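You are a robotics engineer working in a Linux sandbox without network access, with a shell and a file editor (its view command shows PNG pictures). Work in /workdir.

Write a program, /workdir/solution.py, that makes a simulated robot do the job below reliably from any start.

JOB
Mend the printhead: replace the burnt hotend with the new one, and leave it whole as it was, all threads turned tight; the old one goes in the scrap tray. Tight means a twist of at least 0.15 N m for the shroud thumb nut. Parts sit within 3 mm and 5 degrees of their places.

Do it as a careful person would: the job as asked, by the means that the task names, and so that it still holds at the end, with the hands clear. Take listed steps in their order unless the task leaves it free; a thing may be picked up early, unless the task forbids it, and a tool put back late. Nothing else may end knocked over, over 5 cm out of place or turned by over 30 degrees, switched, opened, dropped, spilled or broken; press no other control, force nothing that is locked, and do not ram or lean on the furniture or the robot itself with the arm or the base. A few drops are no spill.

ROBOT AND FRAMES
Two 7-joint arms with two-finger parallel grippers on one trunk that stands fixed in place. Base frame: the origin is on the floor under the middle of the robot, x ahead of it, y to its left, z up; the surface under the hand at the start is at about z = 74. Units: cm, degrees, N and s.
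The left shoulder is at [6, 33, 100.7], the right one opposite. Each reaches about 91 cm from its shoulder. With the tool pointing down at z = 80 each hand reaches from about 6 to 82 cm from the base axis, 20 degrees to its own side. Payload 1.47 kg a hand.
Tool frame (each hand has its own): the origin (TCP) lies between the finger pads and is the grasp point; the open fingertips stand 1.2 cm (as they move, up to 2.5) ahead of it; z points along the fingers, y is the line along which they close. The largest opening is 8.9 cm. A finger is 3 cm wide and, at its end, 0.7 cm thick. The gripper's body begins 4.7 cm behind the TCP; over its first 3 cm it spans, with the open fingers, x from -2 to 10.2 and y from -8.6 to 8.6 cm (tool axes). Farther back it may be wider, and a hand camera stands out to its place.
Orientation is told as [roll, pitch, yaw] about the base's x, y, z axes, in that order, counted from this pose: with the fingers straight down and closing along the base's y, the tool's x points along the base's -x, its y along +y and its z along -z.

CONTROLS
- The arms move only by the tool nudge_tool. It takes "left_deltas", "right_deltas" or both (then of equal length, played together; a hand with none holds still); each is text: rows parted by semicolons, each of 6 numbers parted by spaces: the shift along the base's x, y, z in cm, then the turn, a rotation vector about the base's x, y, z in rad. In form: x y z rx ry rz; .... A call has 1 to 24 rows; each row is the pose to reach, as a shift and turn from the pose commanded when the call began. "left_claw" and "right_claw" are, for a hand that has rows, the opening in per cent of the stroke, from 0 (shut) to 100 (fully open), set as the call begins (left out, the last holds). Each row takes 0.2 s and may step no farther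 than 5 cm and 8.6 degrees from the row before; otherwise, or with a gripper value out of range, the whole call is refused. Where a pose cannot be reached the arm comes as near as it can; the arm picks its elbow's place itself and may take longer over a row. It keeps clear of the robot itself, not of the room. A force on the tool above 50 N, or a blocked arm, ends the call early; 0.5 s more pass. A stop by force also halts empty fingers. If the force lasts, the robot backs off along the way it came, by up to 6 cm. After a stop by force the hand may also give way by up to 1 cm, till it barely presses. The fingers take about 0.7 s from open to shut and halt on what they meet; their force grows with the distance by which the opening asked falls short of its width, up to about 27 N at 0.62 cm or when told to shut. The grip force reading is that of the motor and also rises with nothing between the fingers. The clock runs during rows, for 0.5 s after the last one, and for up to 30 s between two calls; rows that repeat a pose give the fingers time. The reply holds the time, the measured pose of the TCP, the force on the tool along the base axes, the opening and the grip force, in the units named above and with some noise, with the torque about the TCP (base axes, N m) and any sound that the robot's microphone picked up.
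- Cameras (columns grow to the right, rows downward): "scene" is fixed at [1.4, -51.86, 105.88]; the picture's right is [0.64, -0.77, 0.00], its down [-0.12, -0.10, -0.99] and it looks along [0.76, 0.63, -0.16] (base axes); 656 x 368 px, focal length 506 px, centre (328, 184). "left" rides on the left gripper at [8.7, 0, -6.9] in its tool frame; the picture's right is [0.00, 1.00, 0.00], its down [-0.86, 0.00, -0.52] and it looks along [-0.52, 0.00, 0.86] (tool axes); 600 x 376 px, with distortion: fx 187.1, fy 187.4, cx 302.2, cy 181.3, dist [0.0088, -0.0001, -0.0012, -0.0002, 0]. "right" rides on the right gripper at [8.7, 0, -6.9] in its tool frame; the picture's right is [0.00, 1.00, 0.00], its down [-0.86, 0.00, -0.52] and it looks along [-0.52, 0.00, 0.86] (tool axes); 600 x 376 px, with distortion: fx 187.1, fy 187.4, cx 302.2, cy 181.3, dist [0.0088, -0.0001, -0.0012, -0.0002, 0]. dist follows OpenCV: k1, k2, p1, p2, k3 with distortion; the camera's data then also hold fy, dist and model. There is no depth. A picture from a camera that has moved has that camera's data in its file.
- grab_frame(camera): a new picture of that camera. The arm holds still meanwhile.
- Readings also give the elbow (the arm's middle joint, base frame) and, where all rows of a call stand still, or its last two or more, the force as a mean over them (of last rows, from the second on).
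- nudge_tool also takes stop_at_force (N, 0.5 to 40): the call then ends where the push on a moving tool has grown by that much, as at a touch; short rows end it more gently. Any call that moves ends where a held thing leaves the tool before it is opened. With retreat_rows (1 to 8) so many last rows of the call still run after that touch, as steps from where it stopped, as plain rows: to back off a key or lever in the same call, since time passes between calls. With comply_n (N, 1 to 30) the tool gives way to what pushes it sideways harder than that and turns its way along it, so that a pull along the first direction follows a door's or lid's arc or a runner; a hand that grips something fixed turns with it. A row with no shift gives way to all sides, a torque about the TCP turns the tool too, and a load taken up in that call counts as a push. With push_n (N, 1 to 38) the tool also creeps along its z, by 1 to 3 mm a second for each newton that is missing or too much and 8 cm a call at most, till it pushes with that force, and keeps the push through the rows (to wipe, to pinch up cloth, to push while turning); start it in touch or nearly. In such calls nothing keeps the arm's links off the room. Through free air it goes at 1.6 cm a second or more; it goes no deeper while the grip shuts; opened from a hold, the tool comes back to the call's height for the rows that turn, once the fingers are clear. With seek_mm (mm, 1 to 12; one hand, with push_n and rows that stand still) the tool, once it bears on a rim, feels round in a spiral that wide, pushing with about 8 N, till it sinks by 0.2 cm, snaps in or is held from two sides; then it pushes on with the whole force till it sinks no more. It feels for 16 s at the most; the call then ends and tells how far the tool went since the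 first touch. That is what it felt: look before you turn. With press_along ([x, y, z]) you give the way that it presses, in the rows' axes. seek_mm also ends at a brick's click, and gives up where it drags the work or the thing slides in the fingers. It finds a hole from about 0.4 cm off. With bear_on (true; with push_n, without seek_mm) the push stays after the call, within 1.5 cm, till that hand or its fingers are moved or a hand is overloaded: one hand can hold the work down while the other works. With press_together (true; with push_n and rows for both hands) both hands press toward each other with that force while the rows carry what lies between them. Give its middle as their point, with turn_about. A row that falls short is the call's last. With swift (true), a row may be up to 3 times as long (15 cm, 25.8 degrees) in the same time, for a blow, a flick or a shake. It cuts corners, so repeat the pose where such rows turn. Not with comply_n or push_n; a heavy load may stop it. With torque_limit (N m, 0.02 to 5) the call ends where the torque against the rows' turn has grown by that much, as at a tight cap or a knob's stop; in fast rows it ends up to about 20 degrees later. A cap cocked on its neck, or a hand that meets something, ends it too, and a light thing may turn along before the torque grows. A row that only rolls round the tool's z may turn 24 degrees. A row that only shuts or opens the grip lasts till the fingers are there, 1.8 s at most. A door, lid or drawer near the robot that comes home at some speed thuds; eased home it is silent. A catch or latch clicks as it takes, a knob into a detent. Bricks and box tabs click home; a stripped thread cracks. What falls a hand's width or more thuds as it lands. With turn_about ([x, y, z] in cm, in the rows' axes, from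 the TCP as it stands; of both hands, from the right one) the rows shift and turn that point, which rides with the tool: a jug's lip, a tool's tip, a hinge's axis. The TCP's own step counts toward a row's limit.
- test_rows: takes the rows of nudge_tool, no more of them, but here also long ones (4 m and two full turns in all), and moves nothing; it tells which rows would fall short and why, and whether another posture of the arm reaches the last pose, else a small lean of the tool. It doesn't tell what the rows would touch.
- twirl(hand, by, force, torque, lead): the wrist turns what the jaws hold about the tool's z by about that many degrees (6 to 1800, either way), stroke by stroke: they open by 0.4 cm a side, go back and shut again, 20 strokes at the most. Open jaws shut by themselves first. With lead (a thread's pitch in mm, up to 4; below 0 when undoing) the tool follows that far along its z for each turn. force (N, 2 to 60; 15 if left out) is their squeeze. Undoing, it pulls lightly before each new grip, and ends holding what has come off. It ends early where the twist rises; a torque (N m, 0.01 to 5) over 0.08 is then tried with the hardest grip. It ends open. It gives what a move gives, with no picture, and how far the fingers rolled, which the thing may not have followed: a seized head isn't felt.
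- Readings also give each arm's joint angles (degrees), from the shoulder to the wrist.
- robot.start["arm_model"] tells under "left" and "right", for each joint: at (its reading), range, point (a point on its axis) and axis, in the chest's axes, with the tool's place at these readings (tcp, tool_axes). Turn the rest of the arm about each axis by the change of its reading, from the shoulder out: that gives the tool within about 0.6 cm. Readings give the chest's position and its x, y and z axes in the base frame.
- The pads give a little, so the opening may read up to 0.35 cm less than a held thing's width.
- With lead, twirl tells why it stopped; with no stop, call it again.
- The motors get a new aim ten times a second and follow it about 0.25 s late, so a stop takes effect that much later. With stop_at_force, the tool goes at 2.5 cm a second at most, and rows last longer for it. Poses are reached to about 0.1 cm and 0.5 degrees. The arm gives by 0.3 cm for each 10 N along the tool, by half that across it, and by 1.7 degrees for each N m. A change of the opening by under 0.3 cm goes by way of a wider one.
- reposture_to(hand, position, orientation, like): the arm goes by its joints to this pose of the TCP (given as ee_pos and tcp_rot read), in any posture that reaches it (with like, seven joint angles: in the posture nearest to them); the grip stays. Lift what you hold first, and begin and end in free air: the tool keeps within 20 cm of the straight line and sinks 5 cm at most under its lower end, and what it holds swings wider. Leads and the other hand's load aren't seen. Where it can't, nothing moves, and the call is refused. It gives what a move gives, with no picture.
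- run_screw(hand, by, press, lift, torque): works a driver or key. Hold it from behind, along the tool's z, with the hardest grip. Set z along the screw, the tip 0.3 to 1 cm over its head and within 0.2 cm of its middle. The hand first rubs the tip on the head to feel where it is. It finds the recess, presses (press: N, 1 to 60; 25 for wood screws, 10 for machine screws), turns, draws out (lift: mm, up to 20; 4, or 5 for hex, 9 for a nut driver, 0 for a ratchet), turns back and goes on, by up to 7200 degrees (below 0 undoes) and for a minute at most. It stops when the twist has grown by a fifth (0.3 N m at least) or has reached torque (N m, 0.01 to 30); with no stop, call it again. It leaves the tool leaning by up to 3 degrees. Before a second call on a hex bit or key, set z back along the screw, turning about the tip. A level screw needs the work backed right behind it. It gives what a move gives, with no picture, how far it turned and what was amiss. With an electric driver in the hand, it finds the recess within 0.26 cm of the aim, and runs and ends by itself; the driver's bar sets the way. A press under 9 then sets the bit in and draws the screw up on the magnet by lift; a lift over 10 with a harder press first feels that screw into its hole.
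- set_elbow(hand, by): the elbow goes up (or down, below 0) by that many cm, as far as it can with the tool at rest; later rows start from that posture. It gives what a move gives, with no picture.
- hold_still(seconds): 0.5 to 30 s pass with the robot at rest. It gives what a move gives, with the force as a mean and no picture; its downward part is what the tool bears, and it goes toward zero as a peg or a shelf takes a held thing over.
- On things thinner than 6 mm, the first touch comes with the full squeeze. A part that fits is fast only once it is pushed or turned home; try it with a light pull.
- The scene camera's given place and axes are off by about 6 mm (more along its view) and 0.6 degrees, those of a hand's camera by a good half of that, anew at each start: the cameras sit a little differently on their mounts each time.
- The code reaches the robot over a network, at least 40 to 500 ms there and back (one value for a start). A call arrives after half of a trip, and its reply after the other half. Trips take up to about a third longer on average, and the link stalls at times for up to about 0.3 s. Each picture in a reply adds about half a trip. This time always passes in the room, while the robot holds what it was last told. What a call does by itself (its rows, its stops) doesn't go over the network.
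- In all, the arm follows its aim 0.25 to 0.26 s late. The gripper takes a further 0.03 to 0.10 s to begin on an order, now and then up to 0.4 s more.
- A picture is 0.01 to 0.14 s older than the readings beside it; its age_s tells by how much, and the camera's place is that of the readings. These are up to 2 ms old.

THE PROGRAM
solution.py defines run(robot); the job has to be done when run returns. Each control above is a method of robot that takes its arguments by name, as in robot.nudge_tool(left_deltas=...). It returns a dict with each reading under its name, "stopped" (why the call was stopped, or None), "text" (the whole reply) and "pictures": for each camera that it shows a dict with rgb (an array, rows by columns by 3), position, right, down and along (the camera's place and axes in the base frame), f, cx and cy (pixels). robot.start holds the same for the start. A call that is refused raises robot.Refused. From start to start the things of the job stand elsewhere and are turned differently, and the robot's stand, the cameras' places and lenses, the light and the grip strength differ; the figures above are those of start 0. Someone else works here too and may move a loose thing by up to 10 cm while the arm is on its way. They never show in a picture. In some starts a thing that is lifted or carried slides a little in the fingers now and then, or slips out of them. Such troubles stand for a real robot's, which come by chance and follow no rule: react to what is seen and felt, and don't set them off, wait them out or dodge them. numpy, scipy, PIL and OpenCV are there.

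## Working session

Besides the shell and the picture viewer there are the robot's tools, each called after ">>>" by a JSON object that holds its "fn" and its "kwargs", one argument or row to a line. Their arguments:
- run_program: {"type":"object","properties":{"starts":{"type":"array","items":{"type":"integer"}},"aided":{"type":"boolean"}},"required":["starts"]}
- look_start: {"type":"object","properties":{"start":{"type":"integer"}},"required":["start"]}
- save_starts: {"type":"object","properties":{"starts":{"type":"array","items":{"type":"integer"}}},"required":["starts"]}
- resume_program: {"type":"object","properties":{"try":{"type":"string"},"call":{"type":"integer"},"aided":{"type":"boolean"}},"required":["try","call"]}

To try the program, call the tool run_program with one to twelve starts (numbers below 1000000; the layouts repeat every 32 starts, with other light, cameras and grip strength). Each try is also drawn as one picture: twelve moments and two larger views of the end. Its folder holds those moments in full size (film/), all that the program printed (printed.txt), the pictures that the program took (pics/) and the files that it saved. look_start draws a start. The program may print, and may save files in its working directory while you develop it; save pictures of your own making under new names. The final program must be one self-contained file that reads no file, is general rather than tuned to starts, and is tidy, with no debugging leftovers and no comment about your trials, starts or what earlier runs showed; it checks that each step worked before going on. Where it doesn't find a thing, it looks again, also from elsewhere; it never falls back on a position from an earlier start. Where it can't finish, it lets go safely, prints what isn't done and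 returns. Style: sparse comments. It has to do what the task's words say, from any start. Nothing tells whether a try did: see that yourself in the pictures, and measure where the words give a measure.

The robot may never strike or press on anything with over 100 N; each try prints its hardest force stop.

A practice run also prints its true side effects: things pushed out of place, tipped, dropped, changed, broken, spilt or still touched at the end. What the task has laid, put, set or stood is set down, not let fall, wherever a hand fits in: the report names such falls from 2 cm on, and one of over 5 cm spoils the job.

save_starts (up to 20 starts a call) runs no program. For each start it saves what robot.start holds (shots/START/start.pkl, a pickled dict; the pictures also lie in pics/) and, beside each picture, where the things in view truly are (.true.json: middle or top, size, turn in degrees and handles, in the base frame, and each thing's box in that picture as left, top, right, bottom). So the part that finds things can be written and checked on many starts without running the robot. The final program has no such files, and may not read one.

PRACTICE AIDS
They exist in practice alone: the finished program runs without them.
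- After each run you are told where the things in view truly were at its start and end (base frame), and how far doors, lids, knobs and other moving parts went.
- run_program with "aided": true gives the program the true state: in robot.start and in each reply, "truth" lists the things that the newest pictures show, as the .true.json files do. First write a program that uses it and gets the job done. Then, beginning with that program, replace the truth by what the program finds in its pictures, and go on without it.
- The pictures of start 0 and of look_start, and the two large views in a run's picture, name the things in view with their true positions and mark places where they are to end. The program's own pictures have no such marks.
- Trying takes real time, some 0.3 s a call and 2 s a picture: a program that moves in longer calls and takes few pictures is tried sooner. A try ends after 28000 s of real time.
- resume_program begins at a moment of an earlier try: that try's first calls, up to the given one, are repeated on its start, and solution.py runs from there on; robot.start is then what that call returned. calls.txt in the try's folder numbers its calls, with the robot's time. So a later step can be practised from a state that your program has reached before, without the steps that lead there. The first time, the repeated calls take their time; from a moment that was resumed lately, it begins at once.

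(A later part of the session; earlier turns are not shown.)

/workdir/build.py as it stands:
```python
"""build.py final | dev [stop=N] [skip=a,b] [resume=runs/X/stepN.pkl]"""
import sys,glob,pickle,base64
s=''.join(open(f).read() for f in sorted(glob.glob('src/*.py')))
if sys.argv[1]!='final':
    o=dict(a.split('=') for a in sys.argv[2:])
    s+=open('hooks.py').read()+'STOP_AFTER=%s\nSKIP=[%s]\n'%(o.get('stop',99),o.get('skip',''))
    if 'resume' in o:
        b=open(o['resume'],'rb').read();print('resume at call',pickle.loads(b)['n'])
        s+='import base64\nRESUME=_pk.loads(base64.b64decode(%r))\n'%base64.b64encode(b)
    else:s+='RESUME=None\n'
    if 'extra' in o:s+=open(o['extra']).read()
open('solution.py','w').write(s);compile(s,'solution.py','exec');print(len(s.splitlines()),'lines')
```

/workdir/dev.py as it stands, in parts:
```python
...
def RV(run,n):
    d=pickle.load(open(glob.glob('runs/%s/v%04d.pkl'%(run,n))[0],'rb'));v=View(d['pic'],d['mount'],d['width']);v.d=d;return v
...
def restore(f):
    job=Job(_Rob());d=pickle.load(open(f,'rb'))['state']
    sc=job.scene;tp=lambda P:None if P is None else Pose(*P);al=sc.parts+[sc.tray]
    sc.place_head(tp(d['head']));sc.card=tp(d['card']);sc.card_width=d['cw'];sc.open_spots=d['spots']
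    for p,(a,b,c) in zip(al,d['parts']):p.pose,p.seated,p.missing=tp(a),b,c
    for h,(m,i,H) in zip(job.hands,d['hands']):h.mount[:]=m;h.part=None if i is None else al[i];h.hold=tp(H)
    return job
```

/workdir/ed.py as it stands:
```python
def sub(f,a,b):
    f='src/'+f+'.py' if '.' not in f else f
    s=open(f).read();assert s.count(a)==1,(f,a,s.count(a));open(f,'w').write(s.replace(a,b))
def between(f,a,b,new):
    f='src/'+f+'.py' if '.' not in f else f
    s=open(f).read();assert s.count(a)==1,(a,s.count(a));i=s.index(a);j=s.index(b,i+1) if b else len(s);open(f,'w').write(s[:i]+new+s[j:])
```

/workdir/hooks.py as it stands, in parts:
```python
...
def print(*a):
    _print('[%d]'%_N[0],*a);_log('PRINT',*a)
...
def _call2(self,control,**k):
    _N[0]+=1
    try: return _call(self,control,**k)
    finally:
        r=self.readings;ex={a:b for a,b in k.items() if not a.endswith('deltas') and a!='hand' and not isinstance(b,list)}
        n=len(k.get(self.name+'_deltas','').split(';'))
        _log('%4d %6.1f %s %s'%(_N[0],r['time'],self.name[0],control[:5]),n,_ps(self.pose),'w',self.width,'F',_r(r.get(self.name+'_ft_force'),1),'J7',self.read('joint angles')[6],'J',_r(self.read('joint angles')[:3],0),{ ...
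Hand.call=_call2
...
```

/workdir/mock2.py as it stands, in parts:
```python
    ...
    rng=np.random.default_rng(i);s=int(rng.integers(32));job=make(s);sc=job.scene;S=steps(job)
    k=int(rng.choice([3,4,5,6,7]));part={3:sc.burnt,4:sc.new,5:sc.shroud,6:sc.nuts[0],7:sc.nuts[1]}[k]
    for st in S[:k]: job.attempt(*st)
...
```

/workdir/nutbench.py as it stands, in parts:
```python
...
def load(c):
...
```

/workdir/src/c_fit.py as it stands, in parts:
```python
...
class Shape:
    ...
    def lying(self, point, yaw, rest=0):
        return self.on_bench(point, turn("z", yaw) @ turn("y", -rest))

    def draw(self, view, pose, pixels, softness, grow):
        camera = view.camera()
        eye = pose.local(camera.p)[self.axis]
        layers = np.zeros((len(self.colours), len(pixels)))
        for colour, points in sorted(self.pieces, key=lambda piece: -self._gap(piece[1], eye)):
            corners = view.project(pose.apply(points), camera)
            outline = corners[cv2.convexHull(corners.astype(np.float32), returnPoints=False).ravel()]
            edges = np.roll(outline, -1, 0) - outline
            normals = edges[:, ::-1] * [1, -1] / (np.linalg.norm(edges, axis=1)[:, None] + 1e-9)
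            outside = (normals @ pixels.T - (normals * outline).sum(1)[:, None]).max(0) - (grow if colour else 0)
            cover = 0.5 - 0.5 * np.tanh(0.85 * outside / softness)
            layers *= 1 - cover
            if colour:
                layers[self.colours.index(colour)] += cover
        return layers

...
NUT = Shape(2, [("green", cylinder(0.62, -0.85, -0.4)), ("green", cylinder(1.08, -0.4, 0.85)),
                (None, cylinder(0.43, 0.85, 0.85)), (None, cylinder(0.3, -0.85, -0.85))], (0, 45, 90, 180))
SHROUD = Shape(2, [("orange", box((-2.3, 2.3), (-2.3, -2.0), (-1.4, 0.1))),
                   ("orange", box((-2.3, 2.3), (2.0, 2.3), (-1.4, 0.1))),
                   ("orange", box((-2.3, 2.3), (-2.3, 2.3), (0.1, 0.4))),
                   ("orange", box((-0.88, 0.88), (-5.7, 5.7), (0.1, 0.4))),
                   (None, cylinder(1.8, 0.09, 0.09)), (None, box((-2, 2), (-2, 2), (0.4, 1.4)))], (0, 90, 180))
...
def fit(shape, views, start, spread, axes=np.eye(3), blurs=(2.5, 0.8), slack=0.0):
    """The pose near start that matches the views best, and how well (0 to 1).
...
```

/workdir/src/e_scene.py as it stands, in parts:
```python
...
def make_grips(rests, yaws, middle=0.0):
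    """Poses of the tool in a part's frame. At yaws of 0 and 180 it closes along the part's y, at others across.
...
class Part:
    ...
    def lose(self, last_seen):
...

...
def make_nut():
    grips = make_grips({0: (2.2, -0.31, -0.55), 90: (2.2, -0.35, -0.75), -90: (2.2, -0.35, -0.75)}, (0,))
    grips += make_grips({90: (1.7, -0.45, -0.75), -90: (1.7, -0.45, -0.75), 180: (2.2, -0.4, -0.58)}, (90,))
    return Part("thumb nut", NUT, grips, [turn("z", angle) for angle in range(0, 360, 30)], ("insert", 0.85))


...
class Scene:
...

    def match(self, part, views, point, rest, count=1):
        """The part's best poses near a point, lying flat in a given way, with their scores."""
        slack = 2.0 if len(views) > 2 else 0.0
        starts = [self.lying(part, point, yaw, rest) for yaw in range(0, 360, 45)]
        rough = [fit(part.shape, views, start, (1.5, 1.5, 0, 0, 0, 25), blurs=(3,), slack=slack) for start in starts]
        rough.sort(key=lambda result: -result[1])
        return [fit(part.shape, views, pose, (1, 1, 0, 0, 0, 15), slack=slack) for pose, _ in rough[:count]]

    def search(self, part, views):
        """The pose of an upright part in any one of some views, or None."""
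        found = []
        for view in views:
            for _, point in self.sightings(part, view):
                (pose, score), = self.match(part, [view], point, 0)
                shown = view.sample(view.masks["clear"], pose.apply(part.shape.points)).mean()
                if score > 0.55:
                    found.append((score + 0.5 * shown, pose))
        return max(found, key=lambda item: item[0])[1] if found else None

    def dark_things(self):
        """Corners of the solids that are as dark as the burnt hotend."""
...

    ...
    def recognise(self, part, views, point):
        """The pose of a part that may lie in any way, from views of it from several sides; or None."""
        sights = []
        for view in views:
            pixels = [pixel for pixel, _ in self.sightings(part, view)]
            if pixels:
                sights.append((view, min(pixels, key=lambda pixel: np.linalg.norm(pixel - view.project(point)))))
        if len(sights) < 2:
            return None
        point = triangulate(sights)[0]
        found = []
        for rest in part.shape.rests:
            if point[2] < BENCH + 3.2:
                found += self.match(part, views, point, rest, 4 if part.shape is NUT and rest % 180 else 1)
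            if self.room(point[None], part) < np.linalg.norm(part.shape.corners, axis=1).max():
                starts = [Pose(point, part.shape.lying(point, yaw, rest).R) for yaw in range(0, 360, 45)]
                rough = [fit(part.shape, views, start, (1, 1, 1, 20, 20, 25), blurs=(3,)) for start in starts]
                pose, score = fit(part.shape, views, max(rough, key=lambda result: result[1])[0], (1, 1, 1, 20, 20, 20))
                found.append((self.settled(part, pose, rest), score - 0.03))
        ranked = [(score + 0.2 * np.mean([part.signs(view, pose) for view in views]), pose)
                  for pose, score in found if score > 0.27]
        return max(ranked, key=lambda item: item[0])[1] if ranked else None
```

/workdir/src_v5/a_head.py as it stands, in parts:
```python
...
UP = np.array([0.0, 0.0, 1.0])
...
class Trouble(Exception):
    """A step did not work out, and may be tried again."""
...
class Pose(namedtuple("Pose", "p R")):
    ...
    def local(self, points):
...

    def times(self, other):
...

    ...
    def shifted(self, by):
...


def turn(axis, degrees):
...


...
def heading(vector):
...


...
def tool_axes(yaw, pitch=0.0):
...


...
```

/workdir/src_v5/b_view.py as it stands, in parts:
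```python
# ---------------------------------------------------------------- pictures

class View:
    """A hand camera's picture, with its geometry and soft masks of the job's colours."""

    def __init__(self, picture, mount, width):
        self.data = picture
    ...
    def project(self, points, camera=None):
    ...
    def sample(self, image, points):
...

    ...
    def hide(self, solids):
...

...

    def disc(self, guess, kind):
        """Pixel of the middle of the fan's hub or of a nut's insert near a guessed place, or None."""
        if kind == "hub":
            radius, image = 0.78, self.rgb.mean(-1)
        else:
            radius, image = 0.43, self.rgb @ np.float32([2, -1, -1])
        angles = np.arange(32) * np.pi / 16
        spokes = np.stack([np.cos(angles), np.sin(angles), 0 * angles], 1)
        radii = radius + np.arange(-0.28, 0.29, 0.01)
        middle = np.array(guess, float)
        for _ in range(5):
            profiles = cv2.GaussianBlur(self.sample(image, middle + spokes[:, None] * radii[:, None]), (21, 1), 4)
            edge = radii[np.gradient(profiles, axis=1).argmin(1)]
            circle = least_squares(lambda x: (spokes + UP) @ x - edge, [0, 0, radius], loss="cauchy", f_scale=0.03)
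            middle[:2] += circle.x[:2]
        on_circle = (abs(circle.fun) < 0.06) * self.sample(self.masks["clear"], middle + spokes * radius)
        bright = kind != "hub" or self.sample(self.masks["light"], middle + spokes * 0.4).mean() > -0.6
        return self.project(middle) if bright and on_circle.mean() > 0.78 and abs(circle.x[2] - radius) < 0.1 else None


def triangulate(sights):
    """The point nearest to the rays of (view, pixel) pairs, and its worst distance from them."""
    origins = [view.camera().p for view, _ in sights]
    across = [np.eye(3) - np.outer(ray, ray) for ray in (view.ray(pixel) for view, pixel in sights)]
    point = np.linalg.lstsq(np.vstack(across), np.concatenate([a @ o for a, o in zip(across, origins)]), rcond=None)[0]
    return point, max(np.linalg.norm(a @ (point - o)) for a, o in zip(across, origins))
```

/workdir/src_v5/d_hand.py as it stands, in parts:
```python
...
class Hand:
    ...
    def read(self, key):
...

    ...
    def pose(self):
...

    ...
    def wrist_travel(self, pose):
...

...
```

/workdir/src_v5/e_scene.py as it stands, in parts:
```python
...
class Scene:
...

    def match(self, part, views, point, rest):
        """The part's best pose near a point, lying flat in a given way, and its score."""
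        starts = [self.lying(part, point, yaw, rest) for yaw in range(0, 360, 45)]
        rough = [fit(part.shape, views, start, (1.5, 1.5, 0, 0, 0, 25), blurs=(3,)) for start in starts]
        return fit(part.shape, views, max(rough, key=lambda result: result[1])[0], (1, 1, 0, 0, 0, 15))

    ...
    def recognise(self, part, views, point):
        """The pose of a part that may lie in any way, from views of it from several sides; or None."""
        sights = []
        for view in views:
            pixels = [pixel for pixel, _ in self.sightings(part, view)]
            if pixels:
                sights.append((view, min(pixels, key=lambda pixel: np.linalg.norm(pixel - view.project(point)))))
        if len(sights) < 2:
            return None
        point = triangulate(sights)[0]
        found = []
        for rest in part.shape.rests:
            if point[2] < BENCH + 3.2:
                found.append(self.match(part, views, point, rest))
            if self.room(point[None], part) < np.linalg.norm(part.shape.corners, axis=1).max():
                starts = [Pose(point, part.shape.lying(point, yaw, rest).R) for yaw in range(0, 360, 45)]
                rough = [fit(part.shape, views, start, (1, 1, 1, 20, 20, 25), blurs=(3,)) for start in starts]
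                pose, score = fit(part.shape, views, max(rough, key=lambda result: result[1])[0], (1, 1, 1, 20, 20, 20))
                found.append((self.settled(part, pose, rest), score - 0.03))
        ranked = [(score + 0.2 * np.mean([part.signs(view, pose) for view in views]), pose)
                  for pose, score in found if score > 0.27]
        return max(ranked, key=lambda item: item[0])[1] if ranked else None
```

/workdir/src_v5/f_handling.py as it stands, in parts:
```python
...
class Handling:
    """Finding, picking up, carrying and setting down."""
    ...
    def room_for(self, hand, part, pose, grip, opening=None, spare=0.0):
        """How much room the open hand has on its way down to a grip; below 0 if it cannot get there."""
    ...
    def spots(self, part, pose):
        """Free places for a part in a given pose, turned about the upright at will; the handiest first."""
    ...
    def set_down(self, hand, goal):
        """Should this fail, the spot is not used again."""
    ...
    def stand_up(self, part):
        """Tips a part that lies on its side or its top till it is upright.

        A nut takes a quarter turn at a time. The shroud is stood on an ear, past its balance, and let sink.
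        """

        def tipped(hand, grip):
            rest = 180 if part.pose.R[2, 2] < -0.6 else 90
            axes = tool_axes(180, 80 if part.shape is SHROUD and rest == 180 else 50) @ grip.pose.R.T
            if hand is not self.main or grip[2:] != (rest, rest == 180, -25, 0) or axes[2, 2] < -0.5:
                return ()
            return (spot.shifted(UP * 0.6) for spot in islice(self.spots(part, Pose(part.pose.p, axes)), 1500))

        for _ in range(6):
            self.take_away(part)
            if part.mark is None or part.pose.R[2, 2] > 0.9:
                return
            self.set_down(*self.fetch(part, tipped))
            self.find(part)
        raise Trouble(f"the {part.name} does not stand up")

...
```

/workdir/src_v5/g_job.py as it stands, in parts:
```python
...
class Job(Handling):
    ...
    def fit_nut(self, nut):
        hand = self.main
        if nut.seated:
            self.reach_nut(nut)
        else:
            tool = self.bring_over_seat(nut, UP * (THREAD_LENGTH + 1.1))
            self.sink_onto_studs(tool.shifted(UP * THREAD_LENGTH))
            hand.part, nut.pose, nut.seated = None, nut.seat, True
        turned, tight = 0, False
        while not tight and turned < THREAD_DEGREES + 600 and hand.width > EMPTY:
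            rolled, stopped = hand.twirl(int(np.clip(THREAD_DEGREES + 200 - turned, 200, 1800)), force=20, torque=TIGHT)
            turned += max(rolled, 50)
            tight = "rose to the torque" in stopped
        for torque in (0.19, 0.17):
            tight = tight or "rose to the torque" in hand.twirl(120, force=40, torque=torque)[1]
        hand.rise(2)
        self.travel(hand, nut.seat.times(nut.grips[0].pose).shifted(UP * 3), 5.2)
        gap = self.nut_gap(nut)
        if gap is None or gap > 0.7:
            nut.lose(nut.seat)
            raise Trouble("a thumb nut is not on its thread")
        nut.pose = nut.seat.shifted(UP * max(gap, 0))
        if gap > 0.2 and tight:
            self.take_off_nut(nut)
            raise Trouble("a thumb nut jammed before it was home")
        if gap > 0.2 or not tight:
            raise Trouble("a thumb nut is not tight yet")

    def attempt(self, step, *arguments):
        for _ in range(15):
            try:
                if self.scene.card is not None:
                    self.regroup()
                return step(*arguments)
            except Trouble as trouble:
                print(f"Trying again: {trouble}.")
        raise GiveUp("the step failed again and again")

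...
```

```bash
cd /workdir; cat > /tmp/e.py <<'E'
from ed import *
between('e_scene','    def match(self','    def search(','''    def match(self, part, views, point, rest, count=1):
        """The part's best poses near a point, lying flat in a given way, with their scores."""
        slack = 2.0 if len(views) > 2 else 0.0
        starts = [self.lying(part, point, yaw, rest) for yaw in part.shape.yaws(rest)]
        rough = [fit(part.shape, views, start, (1.5, 1.5, 0, 0, 0, 25), blurs=(3,), slack=slack) for start in starts]
        rough.sort(key=lambda result: -result[1])
        return [fit(part.shape, views, pose, (1, 1, 0, 0, 0, 15), slack=slack) for pose, _ in rough[:count]]

''')
sub('e_scene','4 if part.shape is NUT and rest % 180 else 1','3')
sub('e_scene','starts = [Pose(point, part.shape.lying(point, yaw, rest).R) for yaw in range(0, 360, 45)]','starts = [Pose(point, part.shape.lying(point, yaw, rest).R) for yaw in part.shape.yaws(rest)]')
sub('c_fit','''    def draw(self, view''','''    def yaws(self, rest):
        """Headings worth trying for a way of lying."""
        return [0] if self is NUT and rest % 180 == 0 else range(0, 360, 45)

    def draw(self, view''')
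sub('e_scene','''    grips = make_grips({0: (2.2, -0.31, -0.55), 90: (2.2, -0.35, -0.75), -90: (2.2, -0.35, -0.75)}, (0,))
''','''    grips = make_grips({0: (2.2, -0.31, -0.55)} | dict.fromkeys((45, -45, 90, -90), (2.2, -0.35, -0.75)), (0,))
''')
between('b_view','    def disc(self','\n\ndef triangulate','''    def disc(self, guess, kind):
        """Pixel of the middle of the fan's hub or of a nut's insert near a guessed place, or None."""
        if kind == "hub":
            middle = self._circle(self.rgb.mean(-1), guess, 0.78)
            bright = middle is not None and self.sample(self.masks["light"], middle + SPOKES * 0.4).mean() > -0.6
            return self.project(middle) if bright else None
        # The insert is redder than the knob, or in a glare just brighter.
        for weights in ((2, -1, -1), (1, 0, 0)):
            middle = self._circle(self.rgb @ np.float32(weights), guess, 0.43)
            if middle is not None:
                return self.project(middle)
        return None

    def _circle(self, image, guess, radius):
        radii = radius + np.arange(-0.28, 0.29, 0.01)
        middle = np.array(guess, float)
        for _ in range(5):
            profiles = cv2.GaussianBlur(self.sample(image, middle + SPOKES[:, None] * radii[:, None]), (21, 1), 4)
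            edge = radii[np.gradient(profiles, axis=1).argmin(1)]
            circle = least_squares(lambda x: (SPOKES + UP) @ x - edge, [0, 0, radius], loss="cauchy", f_scale=0.03)
            middle[:2] += circle.x[:2]
        on_circle = (abs(circle.fun) < 0.06) * self.sample(self.masks["clear"], middle + SPOKES * radius)
        return middle if on_circle.mean() > 0.78 and abs(circle.x[2] - radius) < 0.1 else None
''')
sub('b_view','''# ---------------------------------------------------------------- pictures

''','''# ---------------------------------------------------------------- pictures

SPOKES = np.array([turn("z", angle)[:, 0] for angle in np.arange(0, 360, 11.25)])


''')
sub('f_handling','''            rest = 180 if part.pose.R[2, 2] < -0.6 else 90
            axes = tool_axes(180, 80 if part.shape is SHROUD and rest == 180 else 50) @ grip.pose.R.T
''','''            rest = min(part.shape.rests[1:], key=lambda rest: abs(np.cos(np.radians(rest)) - part.pose.R[2, 2]))
            axes = tool_axes(180, 80 if part.shape is SHROUD and rest == 180 else min(50, rest - 25)) @ grip.pose.R.T
''')
sub('f_handling','A nut takes a quarter turn at a time.','A nut takes up to a quarter turn at a time.')
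sub('g_job','for torque in (0.19, 0.17):','for torque in (0.19, 0.17, 0.16):')
sub('g_job','for _ in range(15):','for _ in range(25):')
E
python3 /tmp/e.py; cat > allbench.py <<'E'
from dev import *
import re
KEY={'blue':'new hotend','orange':'fan shroud','grey':'burnt hotend'}
out=[]
for lg in sorted(glob.glob('runs/0[23]*/log.txt')):
    run=lg.split('/')[1];L=open(lg).read().splitlines();looks=[]
    if int(run[:3])<25: continue
    for i,l in enumerate(L):
        m=re.match(r'\s*(\d+) look',l)
        if m: looks.append(int(m[1]))
        m=re.match(r'\s*fit (blue|orange|grey)',L[i-1])
        if '== recognise' in l and m and 'None' not in l:
            out.append((run,looks[-3:],[np.array(eval(x)) for x in re.findall(r'\[[^\]]*\]',l)],KEY[m[1]]))
for k,(run,ns,(p,X,Z),name) in enumerate(out):
    if k%2!=int(sys.argv[1]):continue
    V=[RV(run,n) for n in ns];T=[t for v in V for t in v.d['truth'] or [] if t['name']==name]
    st=sorted(glob.glob('runs/%s/step[2-9].pkl'%run));st=[s for s in st if pickle.load(open(s,'rb'))['n']<ns[0]] or st[:1]
    if not st or not T: continue
    sc=restore(st[-1]).scene;part=[q for q in sc.parts if q.name==name][0];part.lose(Pose(p,np.eye(3)))
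    if part is sc.burnt:
        for v in V:v.hide(sc.dark_things())
    t0=time.time();P=sc.recognise(part,V,p);t=T[-1]
    if P is None: print(k,run,name,'NONE');continue
    ax=abs(P.R[:,0]@X);az=P.R[:,2]@Z
    print(k,run,ns[0],name,'true',t['centre'],t['tilt'],'new',P.p.round(1),'old',p.round(1),'x %.2f z %.2f'%(ax,az),'t %.0f'%(time.time()-t0),'CHANGED' if np.linalg.norm(P.p-p)>.3 or ax<.98 or az<.98 else '',flush=True)
E
(python3 allbench.py 0 > /tmp/n0.txt & python3 allbench.py 1 > /tmp/n1.txt; wait); cat /tmp/n0.txt /tmp/n1.txt | sort -n
```

```text
0 025_start40 165 fan shroud true [55.6, 18.1, 75.4] 180 new [55.6 18.1 75.4] old [55.6 18.1 75.4] x 1.00 z 1.00 t 34 
1 025_start40 193 fan shroud true [53.5, 18.5, 75.4] 0 new [53.6 18.5 75.4] old [53.6 18.5 75.4] x 1.00 z 1.00 t 37 
2 026_start104 82 fan shroud true [66.5, 15.5, 79.1] 0 new [66.6 15.5 79.1] old [66.6 15.5 79.1] x 1.00 z 1.00 t 36 
3 026_start104 100 fan shroud true [56.8, 17.2, 75.4] 0 new [56.9 17.2 75.4] old [56.9 17.2 75.4] x 1.00 z 1.00 t 34 
4 026_start104 134 new hotend true [72.0, 6.8, 75.2] 4 new [72.1  6.5 75.1] old [72.1  6.5 75.1] x 1.00 z 1.00 t 13 
5 026_start104 180 fan shroud true [66.5, 15.5, 79.1] 0 new [66.5 15.5 79.1] old [66.6 15.5 79.1] x 1.00 z 1.00 t 16 
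6 026_start104 198 fan shroud true [57.0, 17.1, 75.4] 0 new [57.1 17.1 75.4] old [57.1 17.1 75.4] x 1.00 z 1.00 t 33 
7 026_start109 78 new hotend true [60.4, -8.1, 75.1] 0 new [60.4 -7.8 75.1] old [60.4 -7.8 75.1] x 1.00 z 1.00 t 13 
8 026_start109 143 new hotend true [62.4, -11.3, 75.1] 180 new [ 62.6 -11.2  75.1] old [ 62.7 -11.3  75.1] x 1.00 z 1.00 t 14 
9 026_start109 185 fan shroud true [53.8, 3.0, 75.4] 180 new [53.8  3.  75.4] old [53.8  3.  75.4] x 1.00 z 1.00 t 35 
10 026_start109 206 fan shroud true [52.0, 2.4, 75.4] 0 new [52.   2.3 75.4] old [52.   2.3 75.4] x 1.00 z 1.00 t 35 
11 026_start120 61 fan shroud true [60.8, 20.6, 75.4] 0 new [60.8 20.5 75.4] old [60.8 20.6 75.4] x 1.00 z 1.00 t 33 
12 026_start120 83 burnt hotend true [62.3, 15.7, 75.1] 0 new [62.3 16.  75.1] old [62.4 16.  75.1] x 1.00 z 1.00 t 9 
13 026_start120 91 fan shroud true [60.1, 20.6, 75.4] 0 new [60.1 20.6 75.4] old [60.1 20.6 75.4] x 1.00 z 1.00 t 32 
14 026_start120 120 burnt hotend true [63.8, 5.5, 75.1] 0 new [64.   5.5 75.1] old [64.   5.5 74.6] x 1.00 z 1.00 t 9 CHANGED
15 026_start120 159 burnt hotend true [65.4, 3.8, 75.1] 0 new [65.4  3.9 75.1] old [65.4  3.8 75.1] x 0.99 z 1.00 t 10 
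16 026_start120 188 burnt hotend true [66.8, -3.4, 75.1] 0 new [67.  -3.3 75.1] old [67.  -3.3 73.8] x 1.00 z 1.00 t 9 CHANGED
17 026_start120 196 burnt hotend true [66.8, -3.4, 75.1] 0 new [66.9 -3.2 75.1] old [66.8 -3.2 73.8] x 0.99 z 1.00 t 8 CHANGED
18 026_start120 204 burnt hotend true [66.8, -3.4, 75.1] 0 new [67.  -3.3 75.1] old [67.  -3.3 73.8] x 1.00 z 1.00 t 10 CHANGED
19 026_start120 212 burnt hotend true [66.8, -3.4, 75.1] 0 new [66.9 -3.2 75.1] old [66.8 -3.2 73.8] x 1.00 z 0.99 t 10 CHANGED
20 026_start120 220 burnt hotend true [66.8, -3.4, 75.1] 0 new [67.  -3.2 75.1] old [67.  -3.3 73.8] x 1.00 z 1.00 t 10 CHANGED
21 026_start120 228 burnt hotend true [66.8, -3.4, 75.1] 0 new [66.9 -3.2 75.1] old [66.8 -3.2 73.8] x 1.00 z 1.00 t 10 CHANGED
22 026_start120 236 burnt hotend true [66.8, -3.4, 75.1] 0 new [67.  -3.2 75.1] old [67.  -3.3 73.8] x 1.00 z 1.00 t 10 CHANGED
23 026_start120 244 burnt hotend true [66.8, -3.4, 75.1] 0 new [66.9 -3.2 75.1] old [66.8 -3.2 73.8] x 1.00 z 0.99 t 10 CHANGED
24 026_start120 252 burnt hotend true [66.8, -3.4, 75.1] 0 new [67.  -3.2 75.1] old [67.  -3.3 73.8] x 1.00 z 1.00 t 9 CHANGED
25 026_start120 260 burnt hotend true [66.8, -3.4, 75.1] 0 new [66.9 -3.2 75.1] old [66.8 -3.2 73.8] x 1.00 z 1.00 t 11 CHANGED
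26 026_start120 268 burnt hotend true [66.8, -3.4, 75.1] 0 new [67.  -3.3 75.1] old [67.  -3.3 73.8] x 1.00 z 1.00 t 9 CHANGED
27 026_start125 63 fan shroud true [56.4, 11.4, 75.4] 0 new [56.3 11.4 75.4] old [56.3 11.4 75.4] x 1.00 z 1.00 t 28 
28 026_start125 139 fan shroud true [56.6, 16.3, 75.4] 0 new [56.6 16.3 75.4] old [56.6 16.3 75.4] x 1.00 z 1.00 t 31 
29 026_start127 21 new hotend true [74.7, 5.3, 75.1] 0 new [74.5  5.1 75.1] old [74.5  5.  75.1] x 1.00 z 1.00 t 11 
30 026_start127 118 burnt hotend true [52.4, -2.7, 75.1] 180 new [52.6 -2.6 75.1] old [52.6 -2.7 74.6] x 0.99 z 0.99 t 8 CHANGED
31 026_start127 146 burnt hotend true [51.7, -3.9, 75.1] 180 new [51.9 -3.9 75.1] old [51.9 -3.9 74.6] x 0.99 z 0.99 t 10 CHANGED
32 026_start127 165 burnt hotend true [51.8, -4.1, 75.1] 180 new [52.  -4.  75.1] old [52.  -4.1 74.6] x 1.00 z 0.99 t 9 CHANGED
33 026_start127 184 burnt hotend true [51.5, -3.7, 75.1] 180 new [51.8 -3.7 75.1] old [51.7 -3.7 74.6] x 0.99 z 0.99 t 9 CHANGED
34 026_start127 203 burnt hotend true [51.5, -3.8, 75.1] 180 new [51.7 -3.7 75.1] old [51.7 -3.8 74.6] x 1.00 z 0.99 t 10 CHANGED
35 026_start127 265 fan shroud true [58.8, 9.9, 75.4] 180 new [58.8  9.8 75.4] old [58.8  9.8 75.4] x 1.00 z 1.00 t 27 
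36 026_start127 283 fan shroud true [56.5, 11.2, 75.4] 180 new [56.5 11.2 75.4] old [56.5 11.2 75.4] x 1.00 z 1.00 t 30 
37 026_start127 304 fan shroud true [54.2, 11.5, 75.4] 0 new [54.2 11.5 75.4] old [54.2 11.5 75.4] x 1.00 z 1.00 t 30 
38 026_start97 76 fan shroud true [66.5, 10.6, 79.1] 0 new [66.6 10.6 79.1] old [66.6 10.6 79.1] x 1.00 z 1.00 t 32 
39 026_start97 95 fan shroud true [56.7, 16.6, 75.4] 0 new [56.7 16.6 75.4] old [56.7 16.6 75.4] x 1.00 z 1.00 t 29 
40 026_start97 124 burnt hotend true [75.0, -15.3, 75.5] 0 new [ 74.7 -15.2  75.5] old [ 74.7 -15.2  75.5] x 1.00 z 1.00 t 10 
41 026_start97 140 burnt hotend true [75.0, -15.2, 75.5] 0 new [ 74.8 -15.4  75.5] old [ 75.  -15.2  75.5] x 0.99 z 1.00 t 9 CHANGED
42 026_start97 154 burnt hotend true [75.0, -15.2, 75.5] 0 new [ 74.7 -15.1  75.5] old [ 74.7 -15.1  75.5] x 1.00 z 1.00 t 9 
43 026_start97 180 burnt hotend true [59.3, -14.8, 75.5] 0 new [ 59.  -15.1  75.1] old [ 59.1 -14.8  75.1] x 1.00 z 1.00 t 9 
44 026_start97 194 burnt hotend true [59.3, -14.8, 75.5] 0 new [ 59.1 -15.1  75.1] old [ 59.2 -14.8  75.1] x 1.00 z 1.00 t 8 
45 026_start97 208 burnt hotend true [59.4, -14.8, 75.5] 0 new [ 59.2 -15.1  75.1] old [ 59.2 -15.1  75.1] x 1.00 z 1.00 t 10 
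46 026_start97 222 burnt hotend true [59.4, -14.8, 75.5] 0 new [ 59.1 -15.1  75.1] old [ 59.1 -15.1  75.1] x 1.00 z 1.00 t 10 
47 026_start97 236 burnt hotend true [59.5, -14.8, 75.5] 0 new [ 59.2 -15.   75.1] old [ 59.3 -14.8  75.1] x 1.00 z 1.00 t 11 
48 026_start97 250 burnt hotend true [59.5, -14.8, 75.5] 0 new [ 59.3 -14.8  75.1] old [ 59.3 -14.8  75.1] x 1.00 z 1.00 t 9 
49 026_start97 264 burnt hotend true [59.5, -14.8, 75.5] 0 new [ 59.2 -15.   75.1] old [ 59.2 -15.   75.1] x 1.00 z 1.00 t 9 
50 026_start97 278 burnt hotend true [59.5, -14.8, 75.5] 0 new [ 59.2 -15.1  75.1] old [ 59.2 -15.1  75.1] x 1.00 z 1.00 t 8 
51 026_start97 292 burnt hotend true [59.4, -14.8, 75.5] 0 new [ 59.1 -15.1  75.1] old [ 59.2 -14.8  75.1] x 1.00 z 1.00 t 11 
52 026_start97 306 burnt hotend true [59.5, -14.8, 75.5] 0 new [ 59.2 -15.1  75.1] old [ 59.2 -15.1  75.1] x 1.00 z 1.00 t 9 
53 026_start97 320 burnt hotend true [59.5, -14.8, 75.5] 0 new [ 59.2 -15.1  75.1] old [ 59.2 -15.1  75.1] x 1.00 z 1.00 t 10 
54 033_start147 86 new hotend true [53.8, 10.0, 75.1] 0 new [53.6  9.9 75.1] old [53.6  9.9 75.1] x 1.00 z 1.00 t 12 
55 033_start147 94 fan shroud true [56.8, 1.9, 75.4] 0 new [56.8  2.  75.4] old [56.8  2.  75.4] x 1.00 z 1.00 t 23 
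56 034_start160 110 new hotend true [73.1, 29.4, 75.1] 0 new [72.9 29.6 75.1] old [72.9 29.6 75.1] x 1.00 z 1.00 t 10 
57 034_start160 133 new hotend true [56.1, -5.0, 75.1] 0 new [56.3 -5.  75.1] old [56.3 -5.  75.1] x 1.00 z 1.00 t 6 
58 034_start181 111 new hotend true [60.1, -5.1, 75.1] 90 new [60.  -4.9 75.1] old [60.  -4.9 75.1] x 1.00 z 1.00 t 13 
59 034_start181 127 new hotend true [60.1, -5.1, 75.1] 90 new [60.  -4.9 75.1] old [60.  -4.9 75.1] x 1.00 z 1.00 t 5 
60 034_start181 135 fan shroud true [56.1, 10.1, 75.4] 0 new [56.2 10.1 75.4] old [56.2 10.1 75.4] x 1.00 z 1.00 t 29 
61 034_start183 110 new hotend true [59.4, -1.5, 75.1] 0 new [59.7 -1.5 75.1] old [59.7 -1.5 75.1] x 1.00 z 1.00 t 3 
```

```bash
cd /workdir; env | grep -i -E "thread|omp|blas"; cat > /tmp/a.py <<'E'
from dev import *
import cProfile,pstats
V=[RV('034_start181',n) for n in (135,137,139)];sc=restore('runs/034_start181/step6.pkl').scene;p=np.array([56.1,10.1,75.4]);sc.shroud.lose(sc.shroud.pose)
t=time.time();c=time.process_time();pr=cProfile.Profile();pr.enable();P=sc.recognise(sc.shroud,V,p);pr.disable();print(P.p,time.time()-t,time.process_time()-c)
pstats.Stats(pr).sort_stats('tottime').print_stats(8)
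E
python3 /tmp/a.py | cut -c1-150 | head -30; OMP_NUM_THREADS=1 OPENBLAS_NUM_THREADS=1 python3 /tmp/a.py | head -1
```

```text
[56.16544851 10.12607866 75.4       ] 15.465189456939697 29.730182251
         6602022 function calls (6601003 primitive calls) in 15.465 seconds

   Ordered by: internal time
   List reduced from 306 to 8 due to restriction <8>

   ncalls  tottime  percall  cumtime  percall filename:lineno(function)
    16401    4.195    0.000   12.752    0.001 src/c_fit.py:34(draw)
    98700    2.650    0.000    4.090    0.000 src/b_view.py:30(project)
   503587    0.963    0.000    0.963    0.000 {method 'reduce' of 'numpy.ufunc' objects}
    98406    0.500    0.000    0.500    0.000 {convexHull}
   115452    0.402    0.000    0.431    0.000 src/a_head.py:45(apply)


[56.16544851 10.12607866 75.4       ] 15.961387634277344 15.602601491
```

```bash
cd /workdir && cat > /tmp/e.py <<'E'
from ed import *
sub('e_scene','''    def match(self, part, views, point, rest, count=1):
        """The part's best poses near a point, lying flat in a given way, with their scores."""
        slack = 2.0 if len(views) > 2 else 0.0
''','''    def match(self, part, views, point, rest):
        """The part's likeliest poses near a point, lying flat in a given way, with their scores."""
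        # A nut's outlines differ by less than a camera's aim may be off.
        slack, count = (2.0, 3) if part.shape is NUT and len(views) > 2 else (0.0, 1)
''')
sub('e_scene','self.match(part, views, point, rest, 3)','self.match(part, views, point, rest)')
sub('e_scene','(pose, score), = self.match(part, [view], point, 0)','pose, score = self.match(part, [view], point, 0)[0]')
E
python3 /tmp/e.py; export OMP_NUM_THREADS=1 OPENBLAS_NUM_THREADS=1; (python3 nutbench.py 0 > /tmp/n0.txt & python3 nutbench.py 1 > /tmp/n1.txt; wait); cat /tmp/n0.txt /tmp/n1.txt | grep -iE "bad|none"; cat mock.py | head -80
```

```text
60 bad 0 t 119
60 bad 0 t 120
from dev import *
import json
LAY=pickle.load(open('lay.pkl','rb'))
def layout(s): return LAY[s]['T']
class Fake:
    class Refused(Exception): pass
    def __init__(s):
        s.start=dict(pickle.load(open('shots/0/start.pkl','rb')));s.t=0;s.notes=[];s.low=9;s.calls=0
    def out(s,h,P,w,stopped=None,**k):
        n=h.name;return {n+'_ee_pos':P.p,n+'_tcp_rot':Rotation.from_matrix(P.R@TOOL_DOWN).as_euler('xyz',degrees=True),n+'_gripper_width':w,n+'_joint angles':[0]*6+[h.wrist_angle(P)],'stopped':stopped,**k}
    def nudge_tool(s,**k):
        h=s.job.hands['right_deltas' in k];sc=s.job.scene;rows=np.array([r.split() for r in k[h.name+'_deltas'].split(';')],float);P0=P=h.pose;w=h.width;s.calls+=1
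        assert len(rows)<=24
        if h.name+'_claw' in k:
            w=k[h.name+'_claw']*.0885
            if w==0:w=s.w
        stopped=None
        for r in rows:
            Q=Pose(P0.p+r[:3],Rotation.from_rotvec(r[3:]).as_matrix()@P0.R);s.t+=.2
            assert np.linalg.norm(Q.p-P.p)<5 and angle_between(Q.R,P.R)<8.6
            if abs(h.wrist_angle(Q)-h.wrist_angle(P))>100: s.notes.append('J7 wrap')
            if 'stop_at_force' in k and h.part:
                X=Q.times(h.hold);low=X.apply(h.part.shape.corners)[:,2].min();d=X.p-h.part.seat.p
                if low<BENCH+(.4 if sc.in_tray(X.p) else 0)-.05 and Q.p[2]<P.p[2]: stopped='force';break
                if np.linalg.norm(d[:2])<.5 and ((d[2]<(.45 if h.part.shape is NUT else 0) and Q.p[2]<P.p[2]-.01) or (d[0]>0 and Q.p[0]>P.p[0]+.01)):stopped='force';break
            elif 'stop_at_force' not in k and len(rows)>2 and flat_distance(Q.p,P.p)+angle_between(Q.R,P.R)/10>.3:
                pts=Q.apply(h.outline());m=min(sc.room(pts,h.part),pts[:,2].min()-BENCH)
                if m<.4: s.notes.append('close %.1f at %s'%(m,Q.p.round(1)))
            a=Q.R[:,2];c=Q.p-h.shoulder;dp=c@a
            if np.hypot(dp-24.7,np.linalg.norm(c-dp*a)-7.6)>64.9: s.notes.append('reach')
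            P=Q
        s.t+=.7
        return s.out(h,P,w,stopped)
    def reposture_to(s,hand,**k):
        h=s.job.hands[hand=='right'];return s.out(h,h.home,h.width)
    def twirl(s,hand,by,**k):
        h=s.job.hands[hand=='right'];P=Pose(h.pose.p+UP*.9*(by<0),tool_axes(-30 if by<0 else 115))
        return s.out(h,P,2.2 if by<0 else 3.3,'come off' if by<0 else 'rose to the torque')
class MJ(Job):
    def look_from(s,h,t,p=None): s.travel(h,t,8.85)
    def check_place(s,h,p): return True
    def seen_hold(s,h): return h.hold
    def nut_gap(s,n): return 0
    def leave_in_seat(s,p): s.main.let_go(4.2 if p is not s.scene.shroud else 5.6);s.main.rise(3);p.pose,p.seated=p.seat,True
    def take(s,p,pick): s.rob.w=pick.grip.width;s.log.append('%s%s%s'%(p.name[0],pick.hand.name[0].upper(),'' if pick.grip[2:]==(0,0,0,0) else str(pick.grip[2:]).replace('False','').replace('True','X')));return Job.take(s,p,pick)
    def take_off_nut(s,n): s.rob.w=2.2;Job.take_off_nut(s,n)
    def find(s,p):
        v=s.viewpoints(p.pose.p,(17,22,29,38))
        if len(v)<3:s.rob.notes.append('views %d'%len(v))
        for t in v:s.look_from(*t)
        if not s.scene.at_head(p):
            z=p.pose.R[:,2];rest=0 if z[2]>(.1 if p.shape is SHROUD else .7) else 180 if z[2]<-.7 else 90
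            p.pose=p.shape.lying(p.pose.p,heading(-z) if rest==90 else heading(p.pose.R[:,1])-90,rest)
        p.missing=False
def make(s,rng=np.random):
    T=layout(s);rob=Fake();job=rob.job=MJ(rob);job.rob=rob;job.log=[];sc=job.scene
    sc.place_head(Pose(np.r_[T['fan shroud']['centre'][:2],BENCH],np.eye(3)))
    sc.card=Pose(*LAY[s]['card']);sc.card_width=LAY[s]['cw']
    sc.tray.pose=Pose(np.r_[T['scrap tray']['centre'][:2],75.4],turn('z',T['scrap tray']['yaw']));sc.new.pose=truth_pose(T['new hotend'])
    sc.open_spots=LAY[s]['spots']
    for h in job.hands: h.readings.update(rob.out(h,h.home,8.85))
    return job
def steps(job):
    a,b=job.scene.nuts
    return [(job.take_off_nut,a),(job.take_off_nut,b),(job.take_off_shroud,),(job.scrap_old_hotend,),(job.fit_new_hotend,),(job.fit_shroud,),(job.fit_nut,a),(job.fit_nut,b)]
if __name__=='__main__':
    for s in map(int,sys.argv[1:]) if sys.argv[1:] else range(32):
        job=make(s);t=time.process_time()
        try:
            for st in steps(job): job.attempt(*st)
            job.stand_back()
        except GiveUp as e: print('GIVEUP',e)
        print(s,'cpu %.0f sim %.0f'%(time.process_time()-t,job.rob.t),' '.join(job.log),sorted(set(job.rob.notes))[:4],flush=True)
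```

```bash
cd /workdir && export OMP_NUM_THREADS=1 OPENBLAS_NUM_THREADS=1; cat > discbench.py <<'E'
"""insert / hub finder on every recorded view with an upright nut or shroud near; accuracy of held hotend"""
from dev import *
import collections,re
res=collections.defaultdict(list)
for run in sorted(glob.glob('runs/03[34]_*')):
    for f in sorted(glob.glob(run+'/v*.pkl')):
        d=pickle.load(open(f,'rb'));n=int(f[-8:-4])
        if n<22 or not d['mount'].any():continue
        v=None
        for t in d['truth'] or []:
            if 'nut' in t['name'] and t['tilt']<3:
                c=np.r_[t['centre'][:2],t['foot_top_z'][1]];T=Pose(*d['tool']);q=T.local(c)
                if np.hypot(q[0],q[1])<1.5 and q[2]<9:
                    v=v or View(d['pic'],d['mount'],d['width'])
                    a=v._circle(v.rgb@np.float32([2,-1,-1]),c,.43);b=v._circle(v.rgb[...,0].copy(),c,.43)
                    res['held' if d['hold'] else 'free'].append((f,a is not None,b is not None,np.nan if a is None or b is None else np.linalg.norm(a-b),np.nan if b is None else np.linalg.norm(b-c)))
for k,r in res.items():
    print(k,len(r),'colour',sum(x[1] for x in r),'red',sum(x[2] for x in r),'neither',[x[0] for x in r if not x[1] and not x[2]],'max diff %.2f'%np.nanmax([x[3] for x in r]),'only red',[(x[0],round(x[4],2)) for x in r if not x[1] and x[2]])
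E
python3 discbench.py
```

```text
free 160 colour 160 red 160 neither [] max diff 0.04 only red []
held 98 colour 97 red 98 neither [] max diff 0.02 only red [('runs/034_start162/v0131.pkl', np.float64(0.03))]
```

```bash
cd /workdir && export OMP_NUM_THREADS=1 OPENBLAS_NUM_THREADS=1; python3 - <<'E'
from ed import *
sub('mock.py',"""z=p.pose.R[:,2];rest=0 if z[2]>(.1 if p.shape is SHROUD else .7) else 180 if z[2]<-.7 else 90
            p.pose=p.shape.lying(p.pose.p,heading(-z) if rest==90 else""","""z=p.pose.R[:,2];rest=0 if z[2]>(.1 if p.shape is SHROUD else .85) else 180 if z[2]<-.7 else 45 if z[2]>.5 else 90
            p.pose=p.shape.lying(p.pose.p,heading(-z) if rest%180 else""")
sub('mock2.py',"k=int(rng.choice([3,4,5,6,7]))","k=int(rng.choice(eval(sys.argv[3]) if sys.argv[3:] else [3,4,5,6,7]))")
E
(timeout 500 python3 mock2.py 0 25 [6,7] > /tmp/n0.txt & timeout 500 python3 mock2.py 100 25 [6,7] > /tmp/n1.txt; wait); cat /tmp/n0.txt /tmp/n1.txt | cut -c1-210
```

```text
0 L27 thumb nut 90 [-13.2 -12.6   1.1] yaw -67 ok cpu 2 sim 66 tL(90,,-25,0) tL [] 
1 L15 thumb nut 180 [-11.3  11.7   0.8] yaw -247 ok cpu 3 sim 103 tL(180,X,-25,0) tL(90,,-25,0) tL [] 
2 L26 thumb nut 0 [  1.5 -10.6   0.8] yaw -143 ok cpu 1 sim 39 tL [] 
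3 L25 thumb nut 0 [1.2 2.1 7.4] yaw 33 ok cpu 2 sim 62 tL tL [] 
4 L23 thumb nut 180 [  4.5 -10.9   0.8] yaw -141 ok cpu 6 sim 216 tL(180,X,-25,0) tL(-90,X,0,0) tL(90,,-25,0) tL [] 
5 L21 thumb nut 0 [-4.2 -5.6  1.3] yaw 19 ok cpu 4 sim 61 tL tL [] 
6 L14 thumb nut 90 [-7.  -3.3  1.1] yaw -4 ok cpu 3 sim 70 tL(90,,-25,0) tL [] 
7 L30 thumb nut 90 [ 0.7 -7.1  3.2] yaw -251 ok cpu 4 sim 125 tL(90,,0,0) tL(90,,0,0) tL(90,,-25,0) tL [] 
8 L23 thumb nut 0 [-7.9  7.5  0.8] yaw -46 ok cpu 1 sim 29 tL [] 
9 L13 thumb nut 180 [-2.5  7.2  1.3] yaw -102 ok cpu 5 sim 162 tL(180,X,0,0) tL(180,X,-25,0) tL(-90,X,0,0) tL(90,,-25,0) tL [] 
10 L24 thumb nut 45 [ 1.7 -9.1  1. ] yaw -175 ok cpu 4 sim 107 tL(45,,0,0) tL(45,,-25,0) tL [] 
11 L4 thumb nut 180 [ -2.6 -12.3   2.6] yaw 53 ok cpu 4 sim 124 tL(180,X,-25,0) tL(-90,X,0,0) tL(90,,-25,0) tL [] 
12 L19 thumb nut 180 [-10.4  -8.3   0.8] yaw -234 ok cpu 4 sim 100 tL(180,X,-25,0) tL(90,,-25,0) tL [] 
13 L28 thumb nut 180 [ 1.4 -6.2  6.4] yaw 27 ok cpu 6 sim 160 tL(180,X,0,0) tL(180,X,-25,0) tL(-90,X,0,0) tL(90,,-25,0) tL [] 
14 L4 thumb nut 90 [-0.6  9.4  1.1] yaw -129 ok cpu 3 sim 98 tL(-90,X,-25,0) tL(90,,-25,0) tL [] 
15 L29 thumb nut 90 [ -7.5 -11.8   3.9] yaw -154 ok cpu 4 sim 115 tL(-90,,0,0) tL(90,,-25,0) tL [] 
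16 L17 thumb nut 180 [-12.2  -3.9   0.8] yaw -136 ok cpu 5 sim 124 tL(180,X,-25,0) tL(-90,X,0,0) tL(90,,-25,0) tL [] 
17 L23 thumb nut 0 [-3.4 -3.4  1.3] yaw 77 ok cpu 4 sim 57 tL(0,,0,0.9) tL [] 
18 L28 thumb nut 0 [ -8.7 -10.8   0.8] yaw -10 ok cpu 2 sim 31 tL [] 
19 L18 thumb nut 45 [ -8.8 -11.4   1. ] yaw -248 ok cpu 4 sim 93 tL(45,,0,0) tL(45,,-25,0) tL [] 
20 L28 thumb nut 45 [-11.7   0.6   1. ] yaw -212 ok cpu 3 sim 90 tL(45,,0,0) tL(45,,-25,0) tL [] 
21 L9 thumb nut 45 [ -0.5 -10.7   1. ] yaw -132 ok cpu 3 sim 104 tL(-45,,0,0) tL(45,,-25,0) tL [] 
22 L24 thumb nut 90 [-12.3   4.    1.1] yaw -194 ok cpu 3 sim 98 tL(90,,0,0) tL(90,,-25,0) tL [] 
23 L1 thumb nut 45 [-11.6 -10.    1. ] yaw -124 ok cpu 3 sim 89 tL(-45,,0,0) tL(45,,-25,0) tL [] 
24 L12 thumb nut 180 [-3.1  0.2  7.4] yaw -156 ok cpu 7 sim 161 tL(180,X,0,0) tL(180,X,-25,0) tL(-90,X,0,0) tL(90,,-25,0) tL [] 
100 L24 thumb nut 0 [ -8.5 -11.9   0.8] yaw -9 ok cpu 1 sim 30 tL [] 
101 L9 thumb nut 90 [0.9 2.4 7.6] yaw -254 ok cpu 4 sim 130 tL(90,,0,0) tL(90,,0,0) tL(90,,-25,0) tL [] 
102 L14 thumb nut 90 [ 1.7 -5.3  6.6] yaw -113 ok cpu 5 sim 124 tL(-90,X,0,0) tL(-90,,0,0) tL(90,,-25,0) tL [] 
103 L17 thumb nut 0 [-10.5   9.4   0.8] yaw -51 ok cpu 1 sim 29 tL [] 
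104 L22 thumb nut 45 [-9.9 -9.7  1. ] yaw -224 ok cpu 2 sim 88 tL(45,,0,0) tL(45,,-25,0) tL [] 
105 L8 thumb nut 180 [-12.2   0.2   0.8] yaw -217 ok cpu 5 sim 127 tL(180,X,-25,0) tL(-90,X,0,0) tL(90,,-25,0) tL [] 
106 L17 thumb nut 45 [-11.7  -0.9   1. ] yaw -12 ok cpu 2 sim 67 tL(45,,-25,0) tL [] 
107 L3 thumb nut 180 [-4.4  6.1  1.3] yaw -183 ok cpu 5 sim 166 tL(180,X,0,0) tL(180,X,-25,0) tL(-90,X,0,0) tL(90,,-25,0) tL [] 
108 L0 thumb nut 180 [-11.8  -3.9   0.8] yaw 86 ok cpu 5 sim 125 tL(180,X,-25,0) tL(-90,X,0,0) tL(90,,-25,0) tL [] 
109 L17 thumb nut 45 [ 0.3 -4.4  6.7] yaw -144 ok cpu 5 sim 135 tR(45,,14,0) tL(-45,,0,0) tL(45,,-25,0) tL [] 
110 L19 thumb nut 90 [-0.5  0.1  7.6] yaw 86 ok cpu 4 sim 97 tL(90,,0,0) tL(90,,-25,0) tL [] 
111 L15 thumb nut 90 [-4.4  4.1  1.5] yaw -83 ok cpu 4 sim 100 tL(-90,X,0,0.9) tL(90,,-25,0) tL [] 
112 L6 thumb nut 180 [  1.2 -12.5   0.8] yaw 27 ok cpu 8 sim 200 tL(180,X,-25,0) tR(90,X,0,0) tL(90,,-25,0) tR tL [] 
113 L9 thumb nut 180 [-11.2   2.9   0.8] yaw -194 ok cpu 4 sim 123 tL(180,X,-25,0) tL(-90,X,0,0) tL(90,,-25,0) tL [] 
114 L5 thumb nut 180 [-5.8  5.3  1.3] yaw -141 ok cpu 5 sim 162 tL(180,X,0,0) tL(180,X,-25,0) tL(-90,X,0,0) tL(90,,-25,0) tL [] 
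115 L20 thumb nut 0 [-3.7  8.3  0.8] yaw 0 ok cpu 3 sim 70 tL tL [] 
116 L7 thumb nut 90 [ 4.2 11.7  1.1] yaw -177 ok cpu 2 sim 99 tL(90,,14,0) tL(90,,-25,0) tL [] 
117 L4 thumb nut 45 [-2.5 -3.6  3.4] yaw -175 ok cpu 5 sim 121 tL(45,,0,0.9) tL(45,,0,0) tL(45,,-25,0) tL [] 
118 L12 thumb nut 90 [-8.7 -7.4  1.1] yaw -169 ok cpu 3 sim 89 tL(-90,X,0,0) tL(90,,-25,0) tL [] 
119 L13 thumb nut 90 [ 1.6 -9.3  1.1] yaw -87 ok cpu 4 sim 109 tR(90,,0,0) tL(90,,-25,0) tL [] 
120 L10 thumb nut 0 [-9.2  4.   0.8] yaw -152 ok cpu 1 sim 30 tL [] 
121 L8 thumb nut 45 [1.7 2.1 7.6] yaw -146 ok cpu 4 sim 127 tL(-45,,0,0) tL(45,,0,0) tL(45,,-25,0) tL [] 
122 L27 thumb nut 0 [-6.8 -7.6  0.8] yaw -63 ok cpu 2 sim 28 tL [] 
123 L0 thumb nut 90 [-9.8 -8.2  1.1] yaw 63 ok cpu 3 sim 66 tL(90,,-25,0) tL [] 
124 L28 thumb nut 180 [4.4 6.4 3.6] yaw -124 ok cpu 5 sim 164 tL(180,X,0,0) tL(180,X,-25,0) tL(90,,0,0) tL(90,,-25,0) tL ['close 0.1 at [70.8 21.8 83.5]', 'close 0.2 at [70.8 21.8 83.4]'] 
```

```bash
cd /workdir && cat > x_tilt.py <<'E'
_put_by=Handling.put_by;_TILTED=set()
def _put_by2(self,hand):
    part=hand.part
    if part.shape is not NUT or _STEP[0] not in (2,3) or _STEP[0] in _TILTED: return _put_by(self,hand)
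    _TILTED.add(_STEP[0]);rest=45 if _STEP[0]==2 else 40
    for spot in self.spots(part,Pose(hand.pose.p,tool_axes(150,rest)@hand.hold.R)):
        spot=spot.shifted(UP*.45)
        if self.room_for(hand,part,spot,hand.grip,spare=1)>.5 and abs(hand.wrist_travel(spot.times(hand.grip.pose)))<200:break
    else: return _put_by(self,hand)
    self.set_down(hand,spot);part.lose(part.pose);raise Trouble('TILT')
Handling.put_by=_put_by2
E
python3 - <<'E'
from ed import *
sub('hooks.py',"'w',self.width,","'w',self.width,'G',r.get(self.name+'_grasp_force'),")
E
python3 build.py dev extra=x_tilt.py
```

```text
1575 lines
```

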